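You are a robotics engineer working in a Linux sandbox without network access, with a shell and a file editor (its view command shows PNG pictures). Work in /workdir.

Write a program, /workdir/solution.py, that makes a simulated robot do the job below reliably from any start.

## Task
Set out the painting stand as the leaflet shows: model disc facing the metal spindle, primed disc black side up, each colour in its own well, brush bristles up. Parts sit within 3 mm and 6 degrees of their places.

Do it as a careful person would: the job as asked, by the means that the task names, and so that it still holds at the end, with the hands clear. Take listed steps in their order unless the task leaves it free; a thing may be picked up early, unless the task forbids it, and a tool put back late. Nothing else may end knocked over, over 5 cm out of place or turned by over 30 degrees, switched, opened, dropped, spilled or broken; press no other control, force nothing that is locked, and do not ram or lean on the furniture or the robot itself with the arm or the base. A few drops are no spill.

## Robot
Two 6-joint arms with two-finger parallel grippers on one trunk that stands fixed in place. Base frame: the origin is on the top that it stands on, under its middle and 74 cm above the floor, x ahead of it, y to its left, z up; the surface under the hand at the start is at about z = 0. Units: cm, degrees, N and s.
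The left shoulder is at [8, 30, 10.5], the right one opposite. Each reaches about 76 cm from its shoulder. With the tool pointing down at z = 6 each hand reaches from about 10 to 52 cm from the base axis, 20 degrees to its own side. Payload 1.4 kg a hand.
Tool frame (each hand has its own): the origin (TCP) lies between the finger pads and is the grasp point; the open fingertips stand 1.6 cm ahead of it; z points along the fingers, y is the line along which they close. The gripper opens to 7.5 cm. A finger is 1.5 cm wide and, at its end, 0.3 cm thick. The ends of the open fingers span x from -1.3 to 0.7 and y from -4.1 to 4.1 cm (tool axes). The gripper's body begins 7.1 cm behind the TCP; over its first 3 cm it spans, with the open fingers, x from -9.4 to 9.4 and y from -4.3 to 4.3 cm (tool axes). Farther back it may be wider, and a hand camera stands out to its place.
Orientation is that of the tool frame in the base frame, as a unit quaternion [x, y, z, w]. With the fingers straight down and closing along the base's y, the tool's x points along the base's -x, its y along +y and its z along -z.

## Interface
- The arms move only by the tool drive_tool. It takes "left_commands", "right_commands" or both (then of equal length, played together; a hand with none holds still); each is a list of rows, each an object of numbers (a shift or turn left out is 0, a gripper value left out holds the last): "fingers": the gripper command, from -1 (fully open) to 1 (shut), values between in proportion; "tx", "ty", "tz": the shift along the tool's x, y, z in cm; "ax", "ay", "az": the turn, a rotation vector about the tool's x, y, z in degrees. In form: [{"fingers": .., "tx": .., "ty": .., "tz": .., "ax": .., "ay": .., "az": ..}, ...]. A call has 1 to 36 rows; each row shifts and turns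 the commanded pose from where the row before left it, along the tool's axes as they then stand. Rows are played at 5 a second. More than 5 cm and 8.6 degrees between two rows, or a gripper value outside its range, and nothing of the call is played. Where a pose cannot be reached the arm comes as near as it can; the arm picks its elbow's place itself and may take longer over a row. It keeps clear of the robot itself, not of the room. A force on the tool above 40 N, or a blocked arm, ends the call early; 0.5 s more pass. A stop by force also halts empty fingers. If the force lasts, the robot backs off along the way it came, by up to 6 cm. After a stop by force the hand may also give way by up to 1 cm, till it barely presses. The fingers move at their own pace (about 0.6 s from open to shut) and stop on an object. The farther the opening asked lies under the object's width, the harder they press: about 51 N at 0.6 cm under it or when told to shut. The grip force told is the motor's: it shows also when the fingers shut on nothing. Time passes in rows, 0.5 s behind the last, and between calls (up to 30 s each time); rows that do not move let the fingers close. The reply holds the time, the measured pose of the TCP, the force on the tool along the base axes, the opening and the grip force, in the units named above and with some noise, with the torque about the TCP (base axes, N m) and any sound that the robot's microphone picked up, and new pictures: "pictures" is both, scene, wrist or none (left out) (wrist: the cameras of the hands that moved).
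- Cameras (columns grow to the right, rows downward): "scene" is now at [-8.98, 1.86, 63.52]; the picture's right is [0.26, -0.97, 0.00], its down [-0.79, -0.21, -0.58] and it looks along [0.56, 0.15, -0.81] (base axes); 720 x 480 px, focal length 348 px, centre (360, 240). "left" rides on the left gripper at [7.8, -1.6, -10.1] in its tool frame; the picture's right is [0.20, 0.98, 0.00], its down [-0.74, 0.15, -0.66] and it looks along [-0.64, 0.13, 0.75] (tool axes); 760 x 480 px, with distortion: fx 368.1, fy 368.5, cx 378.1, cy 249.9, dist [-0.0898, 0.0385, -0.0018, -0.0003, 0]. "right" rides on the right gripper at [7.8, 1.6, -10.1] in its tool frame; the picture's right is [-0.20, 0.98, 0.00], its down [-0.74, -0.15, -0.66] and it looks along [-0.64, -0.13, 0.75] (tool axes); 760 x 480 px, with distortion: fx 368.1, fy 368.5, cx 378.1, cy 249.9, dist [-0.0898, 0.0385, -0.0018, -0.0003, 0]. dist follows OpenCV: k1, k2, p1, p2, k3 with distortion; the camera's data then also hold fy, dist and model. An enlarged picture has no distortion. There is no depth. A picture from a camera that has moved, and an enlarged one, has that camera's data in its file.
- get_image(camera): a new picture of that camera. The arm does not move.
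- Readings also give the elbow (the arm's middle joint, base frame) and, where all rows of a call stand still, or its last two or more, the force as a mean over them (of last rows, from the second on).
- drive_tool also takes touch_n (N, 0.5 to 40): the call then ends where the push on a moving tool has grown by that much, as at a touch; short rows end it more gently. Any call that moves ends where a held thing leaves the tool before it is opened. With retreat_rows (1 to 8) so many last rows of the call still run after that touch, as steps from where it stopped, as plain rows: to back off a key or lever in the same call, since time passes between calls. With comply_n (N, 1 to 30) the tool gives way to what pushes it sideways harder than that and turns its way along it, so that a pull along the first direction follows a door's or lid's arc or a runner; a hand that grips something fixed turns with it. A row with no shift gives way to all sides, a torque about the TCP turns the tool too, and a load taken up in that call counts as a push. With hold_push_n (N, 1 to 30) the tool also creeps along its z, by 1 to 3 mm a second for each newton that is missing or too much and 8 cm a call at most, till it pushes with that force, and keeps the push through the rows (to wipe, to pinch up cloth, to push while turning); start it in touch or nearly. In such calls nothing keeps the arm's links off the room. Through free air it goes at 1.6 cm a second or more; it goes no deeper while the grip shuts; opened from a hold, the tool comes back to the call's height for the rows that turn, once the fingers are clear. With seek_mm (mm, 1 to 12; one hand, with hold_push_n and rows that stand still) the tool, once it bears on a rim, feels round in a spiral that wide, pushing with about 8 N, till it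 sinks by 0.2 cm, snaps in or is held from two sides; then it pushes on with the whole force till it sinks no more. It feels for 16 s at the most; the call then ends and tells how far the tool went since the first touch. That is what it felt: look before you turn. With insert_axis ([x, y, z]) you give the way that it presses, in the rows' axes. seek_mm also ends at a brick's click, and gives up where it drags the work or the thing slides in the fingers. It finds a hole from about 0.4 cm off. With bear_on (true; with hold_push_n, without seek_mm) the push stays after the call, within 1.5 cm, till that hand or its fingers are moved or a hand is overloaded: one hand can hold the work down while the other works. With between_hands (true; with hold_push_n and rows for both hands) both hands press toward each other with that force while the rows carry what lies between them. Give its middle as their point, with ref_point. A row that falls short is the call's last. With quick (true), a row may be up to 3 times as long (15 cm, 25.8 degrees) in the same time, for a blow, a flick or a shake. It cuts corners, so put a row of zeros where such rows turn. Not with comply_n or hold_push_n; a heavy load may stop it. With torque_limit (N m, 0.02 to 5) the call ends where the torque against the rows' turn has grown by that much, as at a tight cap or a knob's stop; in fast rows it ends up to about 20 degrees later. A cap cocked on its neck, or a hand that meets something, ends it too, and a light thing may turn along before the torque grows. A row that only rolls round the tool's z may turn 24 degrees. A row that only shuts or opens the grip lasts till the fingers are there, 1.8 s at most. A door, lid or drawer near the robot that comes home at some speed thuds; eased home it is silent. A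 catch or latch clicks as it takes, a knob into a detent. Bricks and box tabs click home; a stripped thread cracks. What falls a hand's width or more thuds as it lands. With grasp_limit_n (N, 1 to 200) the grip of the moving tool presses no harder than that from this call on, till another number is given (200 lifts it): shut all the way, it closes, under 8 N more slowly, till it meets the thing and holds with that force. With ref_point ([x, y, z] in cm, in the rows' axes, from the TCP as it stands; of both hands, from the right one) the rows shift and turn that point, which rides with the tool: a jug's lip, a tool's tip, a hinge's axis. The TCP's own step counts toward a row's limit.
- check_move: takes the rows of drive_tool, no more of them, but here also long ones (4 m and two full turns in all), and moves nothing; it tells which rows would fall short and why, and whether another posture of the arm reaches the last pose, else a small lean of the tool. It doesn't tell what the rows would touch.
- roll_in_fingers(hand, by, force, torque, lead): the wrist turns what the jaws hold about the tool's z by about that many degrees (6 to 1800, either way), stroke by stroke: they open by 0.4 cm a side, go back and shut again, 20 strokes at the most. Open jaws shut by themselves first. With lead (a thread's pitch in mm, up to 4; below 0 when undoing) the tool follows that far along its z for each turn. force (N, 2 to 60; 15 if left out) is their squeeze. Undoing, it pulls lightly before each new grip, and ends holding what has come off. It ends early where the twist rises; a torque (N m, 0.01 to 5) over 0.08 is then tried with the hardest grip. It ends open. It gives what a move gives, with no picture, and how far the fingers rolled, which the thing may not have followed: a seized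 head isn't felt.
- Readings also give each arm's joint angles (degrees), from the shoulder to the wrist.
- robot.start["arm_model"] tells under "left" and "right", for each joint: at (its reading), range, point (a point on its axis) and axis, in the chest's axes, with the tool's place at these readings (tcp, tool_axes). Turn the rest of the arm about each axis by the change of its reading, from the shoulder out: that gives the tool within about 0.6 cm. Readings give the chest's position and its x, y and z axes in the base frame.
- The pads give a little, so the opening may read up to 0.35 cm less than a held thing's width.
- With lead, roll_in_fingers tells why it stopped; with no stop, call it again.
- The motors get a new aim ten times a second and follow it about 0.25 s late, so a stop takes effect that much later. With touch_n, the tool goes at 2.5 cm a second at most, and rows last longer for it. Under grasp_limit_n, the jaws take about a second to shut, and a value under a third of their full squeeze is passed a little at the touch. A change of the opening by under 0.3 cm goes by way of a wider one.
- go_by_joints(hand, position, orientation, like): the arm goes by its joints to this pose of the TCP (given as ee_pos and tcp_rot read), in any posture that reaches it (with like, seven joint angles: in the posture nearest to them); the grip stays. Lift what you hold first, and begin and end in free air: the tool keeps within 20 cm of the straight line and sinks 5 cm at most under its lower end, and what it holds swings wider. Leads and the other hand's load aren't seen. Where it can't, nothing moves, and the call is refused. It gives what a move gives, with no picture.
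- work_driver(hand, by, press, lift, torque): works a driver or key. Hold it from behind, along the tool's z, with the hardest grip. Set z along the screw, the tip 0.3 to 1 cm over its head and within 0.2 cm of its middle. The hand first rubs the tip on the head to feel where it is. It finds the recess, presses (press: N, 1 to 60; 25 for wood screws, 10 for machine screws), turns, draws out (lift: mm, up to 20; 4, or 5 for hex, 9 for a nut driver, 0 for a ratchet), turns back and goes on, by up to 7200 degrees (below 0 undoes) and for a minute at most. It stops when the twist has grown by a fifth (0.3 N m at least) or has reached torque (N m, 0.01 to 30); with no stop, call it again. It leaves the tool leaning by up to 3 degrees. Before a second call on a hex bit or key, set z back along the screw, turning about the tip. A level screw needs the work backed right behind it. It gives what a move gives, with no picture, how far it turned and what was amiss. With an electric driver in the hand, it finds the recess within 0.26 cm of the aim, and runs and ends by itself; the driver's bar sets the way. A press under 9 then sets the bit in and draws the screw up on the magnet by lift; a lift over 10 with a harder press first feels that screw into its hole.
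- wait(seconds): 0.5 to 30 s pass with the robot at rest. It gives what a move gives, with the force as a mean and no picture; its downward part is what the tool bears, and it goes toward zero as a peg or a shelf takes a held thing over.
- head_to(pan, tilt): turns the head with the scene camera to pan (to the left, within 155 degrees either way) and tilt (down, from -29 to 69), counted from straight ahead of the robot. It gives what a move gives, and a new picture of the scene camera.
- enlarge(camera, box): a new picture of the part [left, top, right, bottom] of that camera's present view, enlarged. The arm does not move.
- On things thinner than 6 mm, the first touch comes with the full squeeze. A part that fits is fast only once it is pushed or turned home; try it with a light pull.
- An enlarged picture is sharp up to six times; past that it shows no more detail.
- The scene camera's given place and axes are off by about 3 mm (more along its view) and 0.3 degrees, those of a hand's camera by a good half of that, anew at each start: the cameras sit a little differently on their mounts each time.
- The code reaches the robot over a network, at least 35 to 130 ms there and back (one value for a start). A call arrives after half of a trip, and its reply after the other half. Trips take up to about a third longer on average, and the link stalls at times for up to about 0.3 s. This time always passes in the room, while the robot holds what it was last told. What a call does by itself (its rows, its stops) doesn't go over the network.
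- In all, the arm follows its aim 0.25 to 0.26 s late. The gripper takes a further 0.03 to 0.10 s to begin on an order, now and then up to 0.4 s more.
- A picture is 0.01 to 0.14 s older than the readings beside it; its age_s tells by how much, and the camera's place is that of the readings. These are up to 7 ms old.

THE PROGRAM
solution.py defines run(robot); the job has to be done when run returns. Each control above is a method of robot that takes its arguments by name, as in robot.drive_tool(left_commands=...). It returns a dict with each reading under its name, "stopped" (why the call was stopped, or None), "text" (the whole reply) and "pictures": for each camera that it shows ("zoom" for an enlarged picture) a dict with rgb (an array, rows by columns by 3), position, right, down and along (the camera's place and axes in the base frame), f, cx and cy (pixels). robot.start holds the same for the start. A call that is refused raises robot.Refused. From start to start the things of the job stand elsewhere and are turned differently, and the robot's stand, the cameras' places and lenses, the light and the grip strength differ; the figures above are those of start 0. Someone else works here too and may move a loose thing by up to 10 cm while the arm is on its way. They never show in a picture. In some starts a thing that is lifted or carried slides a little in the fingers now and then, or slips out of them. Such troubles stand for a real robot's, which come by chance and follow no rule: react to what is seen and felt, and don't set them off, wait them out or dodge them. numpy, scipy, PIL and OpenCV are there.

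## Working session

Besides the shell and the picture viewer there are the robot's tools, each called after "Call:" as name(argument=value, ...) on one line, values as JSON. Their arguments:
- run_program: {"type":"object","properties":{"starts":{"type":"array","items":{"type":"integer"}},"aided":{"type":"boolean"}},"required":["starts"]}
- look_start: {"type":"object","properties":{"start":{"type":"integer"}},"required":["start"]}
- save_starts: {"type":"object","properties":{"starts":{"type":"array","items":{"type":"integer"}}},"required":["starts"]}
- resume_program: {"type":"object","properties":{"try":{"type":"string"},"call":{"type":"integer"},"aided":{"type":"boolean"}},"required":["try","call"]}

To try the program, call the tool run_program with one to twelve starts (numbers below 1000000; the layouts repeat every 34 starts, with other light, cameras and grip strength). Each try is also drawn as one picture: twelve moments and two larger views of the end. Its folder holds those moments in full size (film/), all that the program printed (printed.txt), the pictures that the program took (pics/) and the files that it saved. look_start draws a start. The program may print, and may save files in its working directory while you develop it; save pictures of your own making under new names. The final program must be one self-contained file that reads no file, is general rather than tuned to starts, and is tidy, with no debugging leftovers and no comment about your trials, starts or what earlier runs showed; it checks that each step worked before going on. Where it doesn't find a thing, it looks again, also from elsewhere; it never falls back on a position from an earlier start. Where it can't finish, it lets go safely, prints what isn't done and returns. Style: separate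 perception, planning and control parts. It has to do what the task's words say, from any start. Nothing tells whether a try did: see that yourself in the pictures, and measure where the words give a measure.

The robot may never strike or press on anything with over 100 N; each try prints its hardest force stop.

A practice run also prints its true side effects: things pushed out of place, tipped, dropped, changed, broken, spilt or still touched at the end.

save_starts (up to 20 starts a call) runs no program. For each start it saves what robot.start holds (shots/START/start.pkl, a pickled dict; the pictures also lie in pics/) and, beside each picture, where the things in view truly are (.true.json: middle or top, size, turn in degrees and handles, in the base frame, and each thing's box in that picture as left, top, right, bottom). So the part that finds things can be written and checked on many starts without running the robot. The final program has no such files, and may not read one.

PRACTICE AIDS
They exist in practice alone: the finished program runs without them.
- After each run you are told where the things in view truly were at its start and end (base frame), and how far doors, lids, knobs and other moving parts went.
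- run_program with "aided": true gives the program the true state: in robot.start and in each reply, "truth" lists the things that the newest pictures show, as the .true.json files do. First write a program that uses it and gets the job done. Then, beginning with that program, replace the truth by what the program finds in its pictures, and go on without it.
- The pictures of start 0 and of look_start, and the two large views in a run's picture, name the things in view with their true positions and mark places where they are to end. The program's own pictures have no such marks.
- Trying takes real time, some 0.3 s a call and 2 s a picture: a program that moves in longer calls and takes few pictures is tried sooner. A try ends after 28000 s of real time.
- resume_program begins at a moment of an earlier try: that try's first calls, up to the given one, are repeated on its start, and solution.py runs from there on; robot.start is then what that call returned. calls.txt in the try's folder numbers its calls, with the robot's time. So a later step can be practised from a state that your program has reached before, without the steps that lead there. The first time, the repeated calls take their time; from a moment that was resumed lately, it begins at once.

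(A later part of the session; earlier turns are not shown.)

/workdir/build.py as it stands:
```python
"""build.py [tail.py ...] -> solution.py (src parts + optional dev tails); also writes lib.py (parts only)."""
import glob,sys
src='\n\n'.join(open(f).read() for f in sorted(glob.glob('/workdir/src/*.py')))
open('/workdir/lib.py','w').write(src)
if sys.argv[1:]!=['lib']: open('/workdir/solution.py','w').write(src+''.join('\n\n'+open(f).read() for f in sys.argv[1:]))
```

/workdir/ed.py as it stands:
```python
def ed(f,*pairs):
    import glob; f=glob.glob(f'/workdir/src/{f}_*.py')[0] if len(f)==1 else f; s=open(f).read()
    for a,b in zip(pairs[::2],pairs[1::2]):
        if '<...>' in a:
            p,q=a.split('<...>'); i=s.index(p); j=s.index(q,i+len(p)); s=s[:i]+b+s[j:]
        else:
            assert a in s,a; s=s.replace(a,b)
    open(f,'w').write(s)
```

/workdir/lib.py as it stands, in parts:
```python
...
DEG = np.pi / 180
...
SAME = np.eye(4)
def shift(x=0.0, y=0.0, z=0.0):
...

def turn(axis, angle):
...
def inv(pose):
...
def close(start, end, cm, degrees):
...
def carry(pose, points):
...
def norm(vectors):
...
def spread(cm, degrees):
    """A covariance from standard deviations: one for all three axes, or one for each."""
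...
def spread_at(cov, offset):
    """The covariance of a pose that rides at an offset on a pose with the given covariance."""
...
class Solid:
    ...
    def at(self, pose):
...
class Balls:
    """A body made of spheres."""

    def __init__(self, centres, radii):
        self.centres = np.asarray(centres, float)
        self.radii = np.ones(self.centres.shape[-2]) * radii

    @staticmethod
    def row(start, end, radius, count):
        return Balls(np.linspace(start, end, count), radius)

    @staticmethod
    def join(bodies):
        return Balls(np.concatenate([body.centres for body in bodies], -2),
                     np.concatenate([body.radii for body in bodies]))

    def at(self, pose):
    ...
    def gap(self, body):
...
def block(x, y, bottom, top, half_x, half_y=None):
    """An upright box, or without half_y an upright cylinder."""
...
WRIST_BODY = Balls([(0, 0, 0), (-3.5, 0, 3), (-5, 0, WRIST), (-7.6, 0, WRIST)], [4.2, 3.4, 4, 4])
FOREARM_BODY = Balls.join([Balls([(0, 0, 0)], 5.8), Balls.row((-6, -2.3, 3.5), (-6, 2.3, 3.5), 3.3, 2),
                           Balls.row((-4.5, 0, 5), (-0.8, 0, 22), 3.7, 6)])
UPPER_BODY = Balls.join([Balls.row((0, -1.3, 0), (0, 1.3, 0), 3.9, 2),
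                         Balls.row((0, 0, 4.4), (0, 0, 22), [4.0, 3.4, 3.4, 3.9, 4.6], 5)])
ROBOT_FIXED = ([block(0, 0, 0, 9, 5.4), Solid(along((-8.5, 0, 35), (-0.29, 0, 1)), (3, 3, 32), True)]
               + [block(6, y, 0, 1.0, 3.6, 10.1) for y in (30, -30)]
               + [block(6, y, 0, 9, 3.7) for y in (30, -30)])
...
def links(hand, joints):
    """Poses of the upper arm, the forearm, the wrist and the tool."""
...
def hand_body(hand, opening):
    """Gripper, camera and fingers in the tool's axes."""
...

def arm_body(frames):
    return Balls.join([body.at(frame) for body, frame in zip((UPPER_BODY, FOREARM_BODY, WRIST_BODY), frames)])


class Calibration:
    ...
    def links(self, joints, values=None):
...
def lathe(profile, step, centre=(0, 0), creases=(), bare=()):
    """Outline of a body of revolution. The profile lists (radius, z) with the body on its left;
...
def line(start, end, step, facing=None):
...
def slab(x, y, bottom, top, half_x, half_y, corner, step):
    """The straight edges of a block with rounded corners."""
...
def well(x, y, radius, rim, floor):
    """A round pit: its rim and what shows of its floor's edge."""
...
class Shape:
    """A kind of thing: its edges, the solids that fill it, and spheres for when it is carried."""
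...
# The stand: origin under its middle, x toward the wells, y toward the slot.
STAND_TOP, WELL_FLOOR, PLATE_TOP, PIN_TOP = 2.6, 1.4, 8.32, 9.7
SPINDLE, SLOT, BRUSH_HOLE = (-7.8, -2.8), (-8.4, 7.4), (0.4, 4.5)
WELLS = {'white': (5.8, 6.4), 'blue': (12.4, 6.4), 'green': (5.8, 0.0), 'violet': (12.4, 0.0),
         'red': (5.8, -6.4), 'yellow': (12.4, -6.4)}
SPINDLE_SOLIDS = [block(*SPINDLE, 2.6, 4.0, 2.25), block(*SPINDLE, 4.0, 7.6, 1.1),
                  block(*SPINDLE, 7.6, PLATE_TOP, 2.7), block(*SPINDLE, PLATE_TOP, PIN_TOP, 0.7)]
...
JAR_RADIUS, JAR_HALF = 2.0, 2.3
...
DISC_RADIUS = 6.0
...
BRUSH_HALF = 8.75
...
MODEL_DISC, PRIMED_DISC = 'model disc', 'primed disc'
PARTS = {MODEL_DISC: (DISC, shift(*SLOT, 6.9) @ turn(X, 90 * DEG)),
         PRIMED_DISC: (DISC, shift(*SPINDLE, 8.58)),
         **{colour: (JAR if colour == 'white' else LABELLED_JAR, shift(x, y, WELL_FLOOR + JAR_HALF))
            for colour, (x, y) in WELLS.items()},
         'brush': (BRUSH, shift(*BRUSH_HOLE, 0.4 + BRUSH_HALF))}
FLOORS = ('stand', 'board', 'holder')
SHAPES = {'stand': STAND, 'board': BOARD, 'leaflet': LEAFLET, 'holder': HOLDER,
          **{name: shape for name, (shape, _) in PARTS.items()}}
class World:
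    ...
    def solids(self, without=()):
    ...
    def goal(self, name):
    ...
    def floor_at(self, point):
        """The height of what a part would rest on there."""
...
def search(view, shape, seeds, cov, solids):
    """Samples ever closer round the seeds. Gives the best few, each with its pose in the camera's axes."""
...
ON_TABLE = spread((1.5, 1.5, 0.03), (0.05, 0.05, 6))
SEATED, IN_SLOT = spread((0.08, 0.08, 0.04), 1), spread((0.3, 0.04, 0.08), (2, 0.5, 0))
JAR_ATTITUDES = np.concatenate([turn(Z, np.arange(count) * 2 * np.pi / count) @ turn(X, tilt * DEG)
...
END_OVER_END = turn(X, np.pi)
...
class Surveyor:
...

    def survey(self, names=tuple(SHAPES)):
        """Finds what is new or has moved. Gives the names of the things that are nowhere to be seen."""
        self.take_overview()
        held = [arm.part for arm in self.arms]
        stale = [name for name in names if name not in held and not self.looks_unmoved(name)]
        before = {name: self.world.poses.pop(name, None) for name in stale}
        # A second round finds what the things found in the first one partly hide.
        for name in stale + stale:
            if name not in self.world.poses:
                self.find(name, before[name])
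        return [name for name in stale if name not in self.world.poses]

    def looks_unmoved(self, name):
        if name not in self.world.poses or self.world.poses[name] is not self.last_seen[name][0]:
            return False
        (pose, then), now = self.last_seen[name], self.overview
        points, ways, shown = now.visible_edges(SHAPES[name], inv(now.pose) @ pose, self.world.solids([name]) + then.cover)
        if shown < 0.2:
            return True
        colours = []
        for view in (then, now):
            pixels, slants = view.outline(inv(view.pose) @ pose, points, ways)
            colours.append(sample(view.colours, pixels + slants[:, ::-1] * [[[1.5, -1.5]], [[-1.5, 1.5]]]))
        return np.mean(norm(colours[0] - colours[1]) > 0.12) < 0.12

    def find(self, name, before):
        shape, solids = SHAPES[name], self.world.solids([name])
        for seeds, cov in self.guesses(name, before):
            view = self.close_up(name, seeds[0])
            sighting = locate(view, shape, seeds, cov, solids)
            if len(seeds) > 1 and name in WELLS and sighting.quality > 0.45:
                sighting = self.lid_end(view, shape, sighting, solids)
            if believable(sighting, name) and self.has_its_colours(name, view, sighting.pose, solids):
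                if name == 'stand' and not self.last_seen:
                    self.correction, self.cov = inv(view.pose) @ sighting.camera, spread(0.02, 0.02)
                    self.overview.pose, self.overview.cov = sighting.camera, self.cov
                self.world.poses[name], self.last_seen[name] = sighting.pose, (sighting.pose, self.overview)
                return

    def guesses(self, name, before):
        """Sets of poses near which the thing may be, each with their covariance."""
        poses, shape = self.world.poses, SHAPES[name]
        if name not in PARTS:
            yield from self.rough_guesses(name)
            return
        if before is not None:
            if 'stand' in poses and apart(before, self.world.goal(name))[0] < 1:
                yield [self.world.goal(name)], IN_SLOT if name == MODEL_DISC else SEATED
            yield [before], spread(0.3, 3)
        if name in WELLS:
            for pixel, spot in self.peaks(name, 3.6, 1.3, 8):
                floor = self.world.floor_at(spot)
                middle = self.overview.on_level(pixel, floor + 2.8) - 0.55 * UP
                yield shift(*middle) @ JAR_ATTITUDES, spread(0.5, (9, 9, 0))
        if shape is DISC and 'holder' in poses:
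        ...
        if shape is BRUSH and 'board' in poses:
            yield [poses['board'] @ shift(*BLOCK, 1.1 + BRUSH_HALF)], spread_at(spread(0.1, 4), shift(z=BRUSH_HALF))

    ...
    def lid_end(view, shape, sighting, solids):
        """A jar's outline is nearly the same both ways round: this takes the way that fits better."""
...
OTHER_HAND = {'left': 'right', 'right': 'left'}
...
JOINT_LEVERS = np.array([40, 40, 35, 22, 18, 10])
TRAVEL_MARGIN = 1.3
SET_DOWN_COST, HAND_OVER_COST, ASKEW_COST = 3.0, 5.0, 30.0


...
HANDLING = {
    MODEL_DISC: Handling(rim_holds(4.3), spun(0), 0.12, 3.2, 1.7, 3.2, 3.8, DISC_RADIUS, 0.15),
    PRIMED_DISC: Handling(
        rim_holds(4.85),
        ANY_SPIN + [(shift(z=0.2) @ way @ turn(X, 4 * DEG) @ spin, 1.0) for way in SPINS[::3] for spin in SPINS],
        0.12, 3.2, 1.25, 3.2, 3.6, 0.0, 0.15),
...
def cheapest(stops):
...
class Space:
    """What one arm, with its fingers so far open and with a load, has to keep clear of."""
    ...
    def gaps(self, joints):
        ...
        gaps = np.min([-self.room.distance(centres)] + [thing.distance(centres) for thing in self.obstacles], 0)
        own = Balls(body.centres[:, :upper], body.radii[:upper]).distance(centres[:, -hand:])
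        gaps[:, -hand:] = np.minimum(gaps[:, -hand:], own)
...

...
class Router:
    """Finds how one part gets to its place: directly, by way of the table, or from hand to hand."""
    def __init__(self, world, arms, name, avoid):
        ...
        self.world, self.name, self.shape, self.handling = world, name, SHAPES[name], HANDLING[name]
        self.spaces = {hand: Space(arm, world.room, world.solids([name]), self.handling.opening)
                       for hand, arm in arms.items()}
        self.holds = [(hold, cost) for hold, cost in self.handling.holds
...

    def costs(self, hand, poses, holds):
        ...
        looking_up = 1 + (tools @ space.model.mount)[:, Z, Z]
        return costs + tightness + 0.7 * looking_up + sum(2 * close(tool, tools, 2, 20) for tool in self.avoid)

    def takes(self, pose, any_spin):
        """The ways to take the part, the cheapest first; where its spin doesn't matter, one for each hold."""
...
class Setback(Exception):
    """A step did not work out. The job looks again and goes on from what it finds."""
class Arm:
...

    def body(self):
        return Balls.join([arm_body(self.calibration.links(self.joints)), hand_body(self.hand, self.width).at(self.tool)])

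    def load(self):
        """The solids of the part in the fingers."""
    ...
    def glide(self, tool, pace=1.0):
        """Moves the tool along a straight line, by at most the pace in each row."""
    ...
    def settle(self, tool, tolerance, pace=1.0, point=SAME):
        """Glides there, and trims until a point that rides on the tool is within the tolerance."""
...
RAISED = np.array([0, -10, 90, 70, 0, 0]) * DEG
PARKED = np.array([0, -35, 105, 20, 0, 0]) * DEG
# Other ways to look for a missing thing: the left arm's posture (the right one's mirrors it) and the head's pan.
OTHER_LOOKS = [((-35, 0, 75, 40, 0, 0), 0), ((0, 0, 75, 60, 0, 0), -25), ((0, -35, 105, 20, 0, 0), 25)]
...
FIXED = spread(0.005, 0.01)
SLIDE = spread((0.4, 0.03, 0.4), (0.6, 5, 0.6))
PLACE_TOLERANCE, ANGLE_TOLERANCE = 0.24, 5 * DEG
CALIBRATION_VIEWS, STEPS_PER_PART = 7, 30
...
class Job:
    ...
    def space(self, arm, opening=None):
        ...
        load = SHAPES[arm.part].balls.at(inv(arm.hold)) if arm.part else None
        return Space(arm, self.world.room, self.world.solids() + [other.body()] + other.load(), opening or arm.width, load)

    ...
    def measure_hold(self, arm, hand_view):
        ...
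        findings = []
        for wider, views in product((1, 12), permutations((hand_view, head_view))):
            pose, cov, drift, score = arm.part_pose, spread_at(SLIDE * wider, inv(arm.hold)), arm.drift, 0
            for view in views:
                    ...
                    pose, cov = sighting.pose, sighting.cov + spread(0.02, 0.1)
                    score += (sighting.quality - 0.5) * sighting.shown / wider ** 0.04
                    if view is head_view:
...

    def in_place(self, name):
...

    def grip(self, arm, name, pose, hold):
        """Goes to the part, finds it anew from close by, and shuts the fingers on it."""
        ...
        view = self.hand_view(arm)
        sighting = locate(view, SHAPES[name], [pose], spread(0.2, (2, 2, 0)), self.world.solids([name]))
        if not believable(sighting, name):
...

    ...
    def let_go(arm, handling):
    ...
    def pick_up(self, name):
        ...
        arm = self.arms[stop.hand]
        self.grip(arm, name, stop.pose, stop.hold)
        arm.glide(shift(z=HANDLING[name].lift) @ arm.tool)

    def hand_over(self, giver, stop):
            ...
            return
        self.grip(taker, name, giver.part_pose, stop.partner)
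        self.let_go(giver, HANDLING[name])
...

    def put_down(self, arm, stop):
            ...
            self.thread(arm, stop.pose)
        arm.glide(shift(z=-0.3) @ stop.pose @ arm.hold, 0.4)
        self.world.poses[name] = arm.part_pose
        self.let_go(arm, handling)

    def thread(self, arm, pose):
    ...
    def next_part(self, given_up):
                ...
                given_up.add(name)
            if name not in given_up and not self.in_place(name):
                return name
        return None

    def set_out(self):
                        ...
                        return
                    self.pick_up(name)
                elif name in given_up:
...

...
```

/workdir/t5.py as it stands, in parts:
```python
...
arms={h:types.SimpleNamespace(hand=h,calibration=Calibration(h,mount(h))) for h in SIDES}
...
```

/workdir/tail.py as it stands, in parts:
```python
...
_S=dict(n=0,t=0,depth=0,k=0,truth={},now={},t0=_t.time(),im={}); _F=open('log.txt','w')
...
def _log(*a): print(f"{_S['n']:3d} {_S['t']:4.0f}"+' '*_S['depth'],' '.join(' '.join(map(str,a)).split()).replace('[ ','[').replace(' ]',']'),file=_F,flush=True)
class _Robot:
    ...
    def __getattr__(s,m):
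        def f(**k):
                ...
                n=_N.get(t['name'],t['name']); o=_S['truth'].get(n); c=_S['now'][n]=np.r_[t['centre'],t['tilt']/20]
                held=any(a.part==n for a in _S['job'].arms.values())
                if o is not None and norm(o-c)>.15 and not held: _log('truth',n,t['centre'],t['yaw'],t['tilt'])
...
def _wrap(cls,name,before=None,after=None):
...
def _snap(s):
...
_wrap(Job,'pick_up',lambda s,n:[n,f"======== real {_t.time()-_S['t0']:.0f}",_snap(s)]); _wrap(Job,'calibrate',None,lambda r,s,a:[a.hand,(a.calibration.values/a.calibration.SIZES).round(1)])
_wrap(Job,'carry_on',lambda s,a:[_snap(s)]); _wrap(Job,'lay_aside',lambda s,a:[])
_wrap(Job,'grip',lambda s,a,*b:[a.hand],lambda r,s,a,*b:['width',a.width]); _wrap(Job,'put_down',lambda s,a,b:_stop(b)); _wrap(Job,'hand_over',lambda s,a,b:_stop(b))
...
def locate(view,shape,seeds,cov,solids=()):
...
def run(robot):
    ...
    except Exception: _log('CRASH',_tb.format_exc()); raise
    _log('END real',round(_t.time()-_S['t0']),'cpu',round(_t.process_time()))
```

```bash
cd /workdir && cat > a14.py <<'E'
from dev import *
import re
D=pickle.load(open('runs/011_start4/d.pkl','rb')); G={}
other=arm_body(links('left',PARKED))
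for tag,q,t in D:
    m=re.search(r'short: row (\d+).*would meet.*short by ([\d.]+) cm and ([\d.]+)',t)
    if not m or int(m[1])<6 or float(m[2])>1.5: continue
    i=int(m[1])-5-float(m[2])/.45; qq=np.array([np.interp(i,range(30),x) for x in q.T])
    fr=links('right',qq); b=Balls.join([hand_body('right',7.5).at(fr[3]),WRIST_BODY.at(fr[2])])
    G.setdefault(tag,[]).append([b.gap(ROBOT_FIXED[0]),min(b.gap(s) for s in ROBOT_FIXED[2:4]),min(b.gap(s) for s in ROBOT_FIXED[4:]),b.gap(other if tag!='own' else UPPER_BODY.at(fr[0]))])
for tag in G:
    g=np.array(G[tag]); o=np.argsort(g.min(1)); print(tag,' '.join(f"{'PpCU'[r.argmin()]}{r.min():.1f}" for r in g[o]))
E
python3 a14.py
```

```text
other U-0.5 U-0.2 U-0.2 U-0.2 U0.1 U0.2 U0.2 U0.2 U0.3 U0.3 U0.4 U0.4 U0.5 U0.5 U0.7 U0.7 U0.7 U0.8 U0.8 U0.9 U0.9 U0.9 U1.0 U1.1 U1.2 U1.3 P1.3 U1.5 U1.8 U2.1 U2.1
own U-0.8 U-0.4 U-0.3 U-0.2 U-0.2 U-0.2 U-0.1 U-0.1 U-0.0 U-0.0 U0.0 U0.1 U0.2 U0.3 U0.3 U0.4 U0.4 U0.5 U0.5 U0.5 U0.6 U0.6 U0.6 U0.6 U0.7 U0.7 U0.8 U0.9 U0.9 U0.9 p0.9 U1.0 U1.1 U1.2 U1.3 U1.7 U1.8 U2.5 p2.5 U2.7 U2.7 U3.1 p3.3
post P-2.0 P-1.8 P-1.4 P-1.3 P-1.3 P-1.1 P-1.1 P-0.8 P-0.5 P-0.4 P-0.4 P-0.4 P-0.3 P-0.2 P-0.2 P0.2 P0.2 P0.3 P0.4 P0.9 U1.0
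```

```bash
cd /workdir && cat > e1.py <<'E'
from ed import ed
ed('c',"2.6, 1.4, 8.32, 9.7","2.77, 1.37, 8.49, 9.85",
"SPINDLE_SOLIDS = [<...># The board with","""SPINDLE_SOLIDS = [block(*SPINDLE, STAND_TOP, 4.2, 2.25), block(*SPINDLE, 4.2, 7.8, 1.1),
                  block(*SPINDLE, 7.8, PLATE_TOP, 2.7), block(*SPINDLE, PLATE_TOP, PIN_TOP, 0.7)]
STAND = Shape(
    slab(0, 0, 0.17, STAND_TOP, 16, 9.8, 1.5, 0.6)
    + [well(x, y, 2.09, 2.66, WELL_FLOOR) for x, y in WELLS.values()] + [well(*BRUSH_HOLE, 0.48, 2.68, 0)]
    + [line((SLOT[X] - 4.2, y, 2.72), (SLOT[X] + 4.2, y, 2.72), 0.5) for y in (SLOT[Y] - 0.16, SLOT[Y] + 0.16)]
    + [line((x, SLOT[Y] - 0.08, 2.72), (x, SLOT[Y] + 0.08, 2.72), 1) for x in (SLOT[X] - 4.48, SLOT[X] + 4.48)]
    + [lathe([(0, 7.79), (2.7, 7.79), (2.7, PLATE_TOP), (0, PLATE_TOP)], 0.4, SPINDLE, creases=[2], bare=[1])],
    [block(0, 0, 0, STAND_TOP, 16, 9.8)] + SPINDLE_SOLIDS, own_cover=SPINDLE_SOLIDS)

""","0.4 + BRUSH_HALF","0.6 + BRUSH_HALF","shift(*SPINDLE, 8.58)","shift(*SPINDLE, PLATE_TOP + 0.06)")
ed('b',"def arm_body(frames):\n    return Balls.join([body.at(frame) for body, frame in zip((UPPER_BODY, FOREARM_BODY, WRIST_BODY), frames)])",
"""def arm_body(frames, berth=0.0):
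    body = Balls.join([body.at(frame) for body, frame in zip((UPPER_BODY, FOREARM_BODY, WRIST_BODY), frames)])
    return Balls(body.centres, body.radii + berth)""")
ed('e',"SEATED, IN_SLOT = spread((0.08, 0.08, 0.04), 1), spread((0.3, 0.04, 0.08), (2, 0.5, 0))",
"""# The play that a part has in its seat.
PLAY = {**dict.fromkeys(PARTS, spread((0.08, 0.08, 0.04), 0.7)),
        MODEL_DISC: spread_at(spread((0.3, 0.03, 0.06), (3, 0.5, 0)), shift(y=DISC_RADIUS)),
        'brush': spread_at(spread(0.05, (3, 3, 0.5)), shift(z=BRUSH_HALF - 1))}""",
"IN_SLOT if name == MODEL_DISC else SEATED","PLAY[name]",
"1.1 + BRUSH_HALF)], spread_at(spread(0.1, 4), shift(z=BRUSH_HALF))","1.1 + BRUSH_HALF)], PLAY[name] + spread(0.08, 0)",
"    @staticmethod\n    def lid_end(<...>    def has_its_colours",'''    def lid_end(self, view, shape, sighting, solids):
        """A jar's outline is nearly the same both ways round: this takes the way that fits better."""
        both = [locate(view, shape, [sighting.pose @ way], spread(0.2, (3, 3, 0)), solids) for way in (SAME, END_OVER_END)]
        best = max(both, key=lambda found: found.quality + 0.08 * found.pose[Z, Z])
        upright = shift(*best.pose[:2, 3], self.world.floor_at(best.pose[:3, 3]) + JAR_HALF)
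        standing = locate(view, shape, [upright], spread((0.4, 0.4, 0.1), 0.1), solids)
        return standing if standing.quality > best.quality - 0.06 else best

''',"= sighting.pose, (sighting.pose, self.overview)","= sighting.pose, (sighting, self.overview)",
"""        if name not in self.world.poses or self.world.poses[name] is not self.last_seen[name][0]:
            return False
        (pose, then), now = self.last_seen[name], self.overview
""","""        if name not in self.world.poses or self.world.poses[name] is not self.last_seen[name][0].pose:
            return False
        pose, then, now = self.world.poses[name], self.last_seen[name][1], self.overview
""",
"def survey(self, names=tuple(SHAPES)):","def survey(self, names=tuple(SHAPES), afresh=()):",
"not in held and not self.looks_unmoved(name)]","not in held and (name in afresh or not self.looks_unmoved(name))]")
ed('f',"TRAVEL_MARGIN = 1.3","TRAVEL_MARGIN = 1.3\nBERTH = 1.0  # The robot itself stops an arm about this far from its other links.\nPARKED = np.array([0, -35, 105, 20, 0, 0]) * DEG",
"body.radii[:upper]).distance","body.radii[:upper] + BERTH / 2).distance",
"""        self.spaces = {hand: Space(arm, world.room, world.solids([name]), self.handling.opening)
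                       for hand, arm in arms.items()}""",
"""        upper_arms = {hand: arm_body(arm.calibration.links(PARKED)[:1], BERTH) for hand, arm in arms.items()}
        self.spaces = {hand: Space(arm, world.room, world.solids([name]) + [upper_arms[OTHER_HAND[hand]]],
                                   self.handling.opening) for hand, arm in arms.items()}""",
"sum(2 * close(tool, tools, 2, 20)","sum(2 * close(tool, tools, 2, 30)")
ed('h',"PARKED = np.array([0, -35, 105, 20, 0, 0]) * DEG\n","",
"SLIDE = spread((0.4, 0.03, 0.4), (0.6, 5, 0.6))\nPLACE_TOLERANCE, ANGLE_TOLERANCE = 0.24, 5 * DEG",
"""# How far a part may have slid between the pads: not at all, a little or far, each with its credit.
SLIDES = [(spread((cm, 0.03, cm), (0.5, degrees, 0.5)), credit)
          for cm, degrees, credit in ((0.1, 0.6, 1.0), (0.4, 5, 0.88), (1.4, 17, 0.8))]""",
"for wider, views in product((1, 12),","for (slide, credit), views in product(SLIDES,","spread_at(SLIDE * wider,","spread_at(slide,"," * sighting.shown / wider ** 0.04"," * sighting.shown * credit",
"    def in_place(<...>    # ---- Handling",'''    def in_place(self, name, cm=0.22, degrees=4):
        if name not in self.world.poses or 'stand' not in self.world.poses:
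            return False
        offset = inv(self.world.goal(name)) @ self.world.poses[name]
        return norm(offset[:3, 3]) < cm and offset[Z, Z] > np.cos(degrees * DEG)

    def seated(self, name):
        """Whether the part is in its seat, even if it leans there."""
        return self.in_place(name, 0.8, 7) if name in (MODEL_DISC, 'brush') else self.in_place(name, 0.3, 5)

''',"def grip(self, arm, name, pose, hold):","def grip(self, arm, name, pose, cov, hold):","[pose], spread(0.2, (2, 2, 0)), self","[pose], cov + spread(0.12, 0.2), self",
"self.grip(arm, name, stop.pose, stop.hold)","self.grip(arm, name, stop.pose, 4 * self.surveyor.last_seen[name][0].cov, stop.hold)",
"giver.part_pose, stop.partner)","giver.part_pose, spread(0.1, (1, 1, 0)), stop.partner)",
"""        arm.glide(shift(z=-0.3) @ stop.pose @ arm.hold, 0.4)
        self.world.poses[name] = arm.part_pose
        self.let_go(arm, handling)
""",'''        self.touch_down(arm, stop.pose)

    def touch_down(self, arm, pose):
        """Lowers the part the last bit, until it bears on its seat, and lets go."""
        arm.settle(shift(z=0.25) @ pose @ arm.hold, 0.3 if arm.part in WELLS else 0.1, 0.4)
        for depth in (0.2, 0.45, 0.8):
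            aim = shift(z=-depth) @ pose @ arm.hold
            arm.glide(aim, 0.2)
            if (arm.tool - aim)[Z, 3] > 0.13:
                break
        self.world.poses[arm.part] = arm.part_pose
        self.let_go(arm, HANDLING[arm.part])

    def straighten(self, name):
        """Sets a part upright that leans in its seat."""
        stop = cheapest(Router(self.world, self.arms, name, self.avoid).takes(self.world.poses[name], False))
        if stop.cost == np.inf:
            raise Setback(f'no hand gets at the {name}')
        arm = self.arms[stop.hand]
        self.grip(arm, name, stop.pose, 4 * self.surveyor.last_seen[name][0].cov, stop.hold)
        self.touch_down(arm, self.world.goal(name))
''',"if name not in given_up and not self.in_place(name):\n                return name\n        return None",
"""if name not in given_up and not self.seated(name):
                return name
        self.surveyor.survey(afresh=(MODEL_DISC, 'brush'))
        return next((name for name in PARTS if name in self.world.poses.keys() - given_up and not self.in_place(name)), None)""",
"                    self.pick_up(name)","                    (self.straighten if self.seated(name) else self.pick_up)(name)",
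"[other.body()] + other.load()","[other.body(BERTH)] + other.load()")
ed('g',"    def body(self):\n        return Balls.join([arm_body(self.calibration.links(self.joints)),","    def body(self, berth=0.0):\n        return Balls.join([arm_body(self.calibration.links(self.joints), berth),\n                          ")
ed('/workdir/tail.py',"_wrap(Job,'carry_on'","_wrap(Job,'straighten',lambda s,n:[n,'========',_snap(s)]); _wrap(Job,'carry_on'",
"    _log('END real'","""    if 'stand' in _S['now']:
        T=inv(shift(*_S['now']['stand'][:2])@turn(Z,_S['yaw']['stand']*DEG))
        _log('FINAL',*[f"{n[:3]} {norm(carry(T,_S['now'][n][None,:3])[0]-PARTS[n][1][:3,3]):.2f}/{_S['now'][n][3]*20:.0f}" for n in PARTS if n in _S['now']],'spin',_S['yaw'].get('brush',0)-_S['yaw']['stand'])
    _log('END real'""","held=any(","_S.setdefault('yaw',{})[n]=t['yaw']; held=any(")
E
python3 e1.py; python3 build.py tail.py; export OMP_NUM_THREADS=1; sed -i '/^ol=Surveyor.lid_end/,/^Surveyor.lid_end/d; s/^Q={}/Q={}; FL=[]/' t3.py; python3 t3.py 35 47 | cut -c1-420; sed -i 's/Router(\([^()]*\))/Router(\1,[])/' t5.py; cat t5.py; python3 t5.py 6 | cut -c1-600
```

```text
35 [] 14 11 [] sta 0.98 0.2 0 | boa 0.89 0.3 1 | lea 0.73 0.3 0 | hol 0.94 0.1 0 | mod 1.0 0.94 0.3 0 | pri 1.0 0.2 0 | whi 0.95 0.3 1 | blu 0.9 0.3 0 | gre 0.88 0.3 0 | vio 0.88 0.2 0 | red 0.91 0.2 0 | yel 0.89 0.4 0 | bru 0.95 0.3 0
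47 [] 14 9 [] sta 0.98 0.5 1 | boa 0.74 0.4 0 | lea 0.71 0.7 1 | hol 0.62 0.6 0 | mod 1.0 1.0 0.5 0 | pri 1.0 0.5 0 | whi 0.87 0.3 178 | blu 0.85 0.5 0 | gre 0.92 0.4 0 | vio 0.89 0.5 0 | red 0.86 0.4 0 | yel 0.87 0.7 0 | bru 0.97 0.5 0
from dev import *
import types
def mount(h):
    d=pickle.load(open('shots/0/start.pkl','rb')); P=shift(*d[h+'_ee_pos']); P[:3,:3]=Rotation.from_quat(d[h+'_tcp_rot']).as_matrix(); return inv(P)@camera_pose(d['pictures'][h])
arms={h:types.SimpleNamespace(hand=h,calibration=Calibration(h,mount(h))) for h in SIDES}
def layout(st):
    T={}
    for c in ('left','right','scene'): T.update(truths(json.load(open(f'shots/{st}/pics/000_{c}.true.json'))['things']))
    if 'leaflet' not in T: T['leaflet']=shift(59.5,-18.8 if st==32 else -8.,0.)@turn(Z,-82*DEG)@shift(y=-9.55)
    for n,y in((MODEL_DISC,3.75),(PRIMED_DISC,-3.25)): T[n]=T['holder']@shift(0,y,7.)@turn(X,87*DEG)
    for c in WELLS:
        if .3<T[c][2,2]<.99:
            l=(inv(T['board'])@T[c])[:2,3]; k=abs(l).argmax(); o=T['board'][:3,k]*np.sign(l[k]); T[c]=along(T[c][:3,3],UP+.31*o)
    W=World(); W.poses=T; W.fence_in(); return W
if __name__=='__main__':
  for st in map(int,sys.argv[1:]):
    W=layout(st); out=[]; t0=time.time()
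    for n in PARTS:
        R=Router(W,arms,n,[]); a=R.first_stop(); s=f'{n[:2]} {a.cost:.0f}'
        if np.isfinite(a.cost):
            b=R.next_stop(a.hand,a.hold); s+=a.hand[0].upper()+('h' if b.partner is not None else 't' if apart(b.pose,W.goal(n))[0]>1 else '')
        out.append(s); W.poses[n]=W.goal(n)
    print(st,' '.join(out),f'{time.time()-t0:.0f}s',flush=True)
6 mo 2L pr 5L wh 3R bl 4R gr 3L vi 5L re 3L ye 5L br 2L 2s
```

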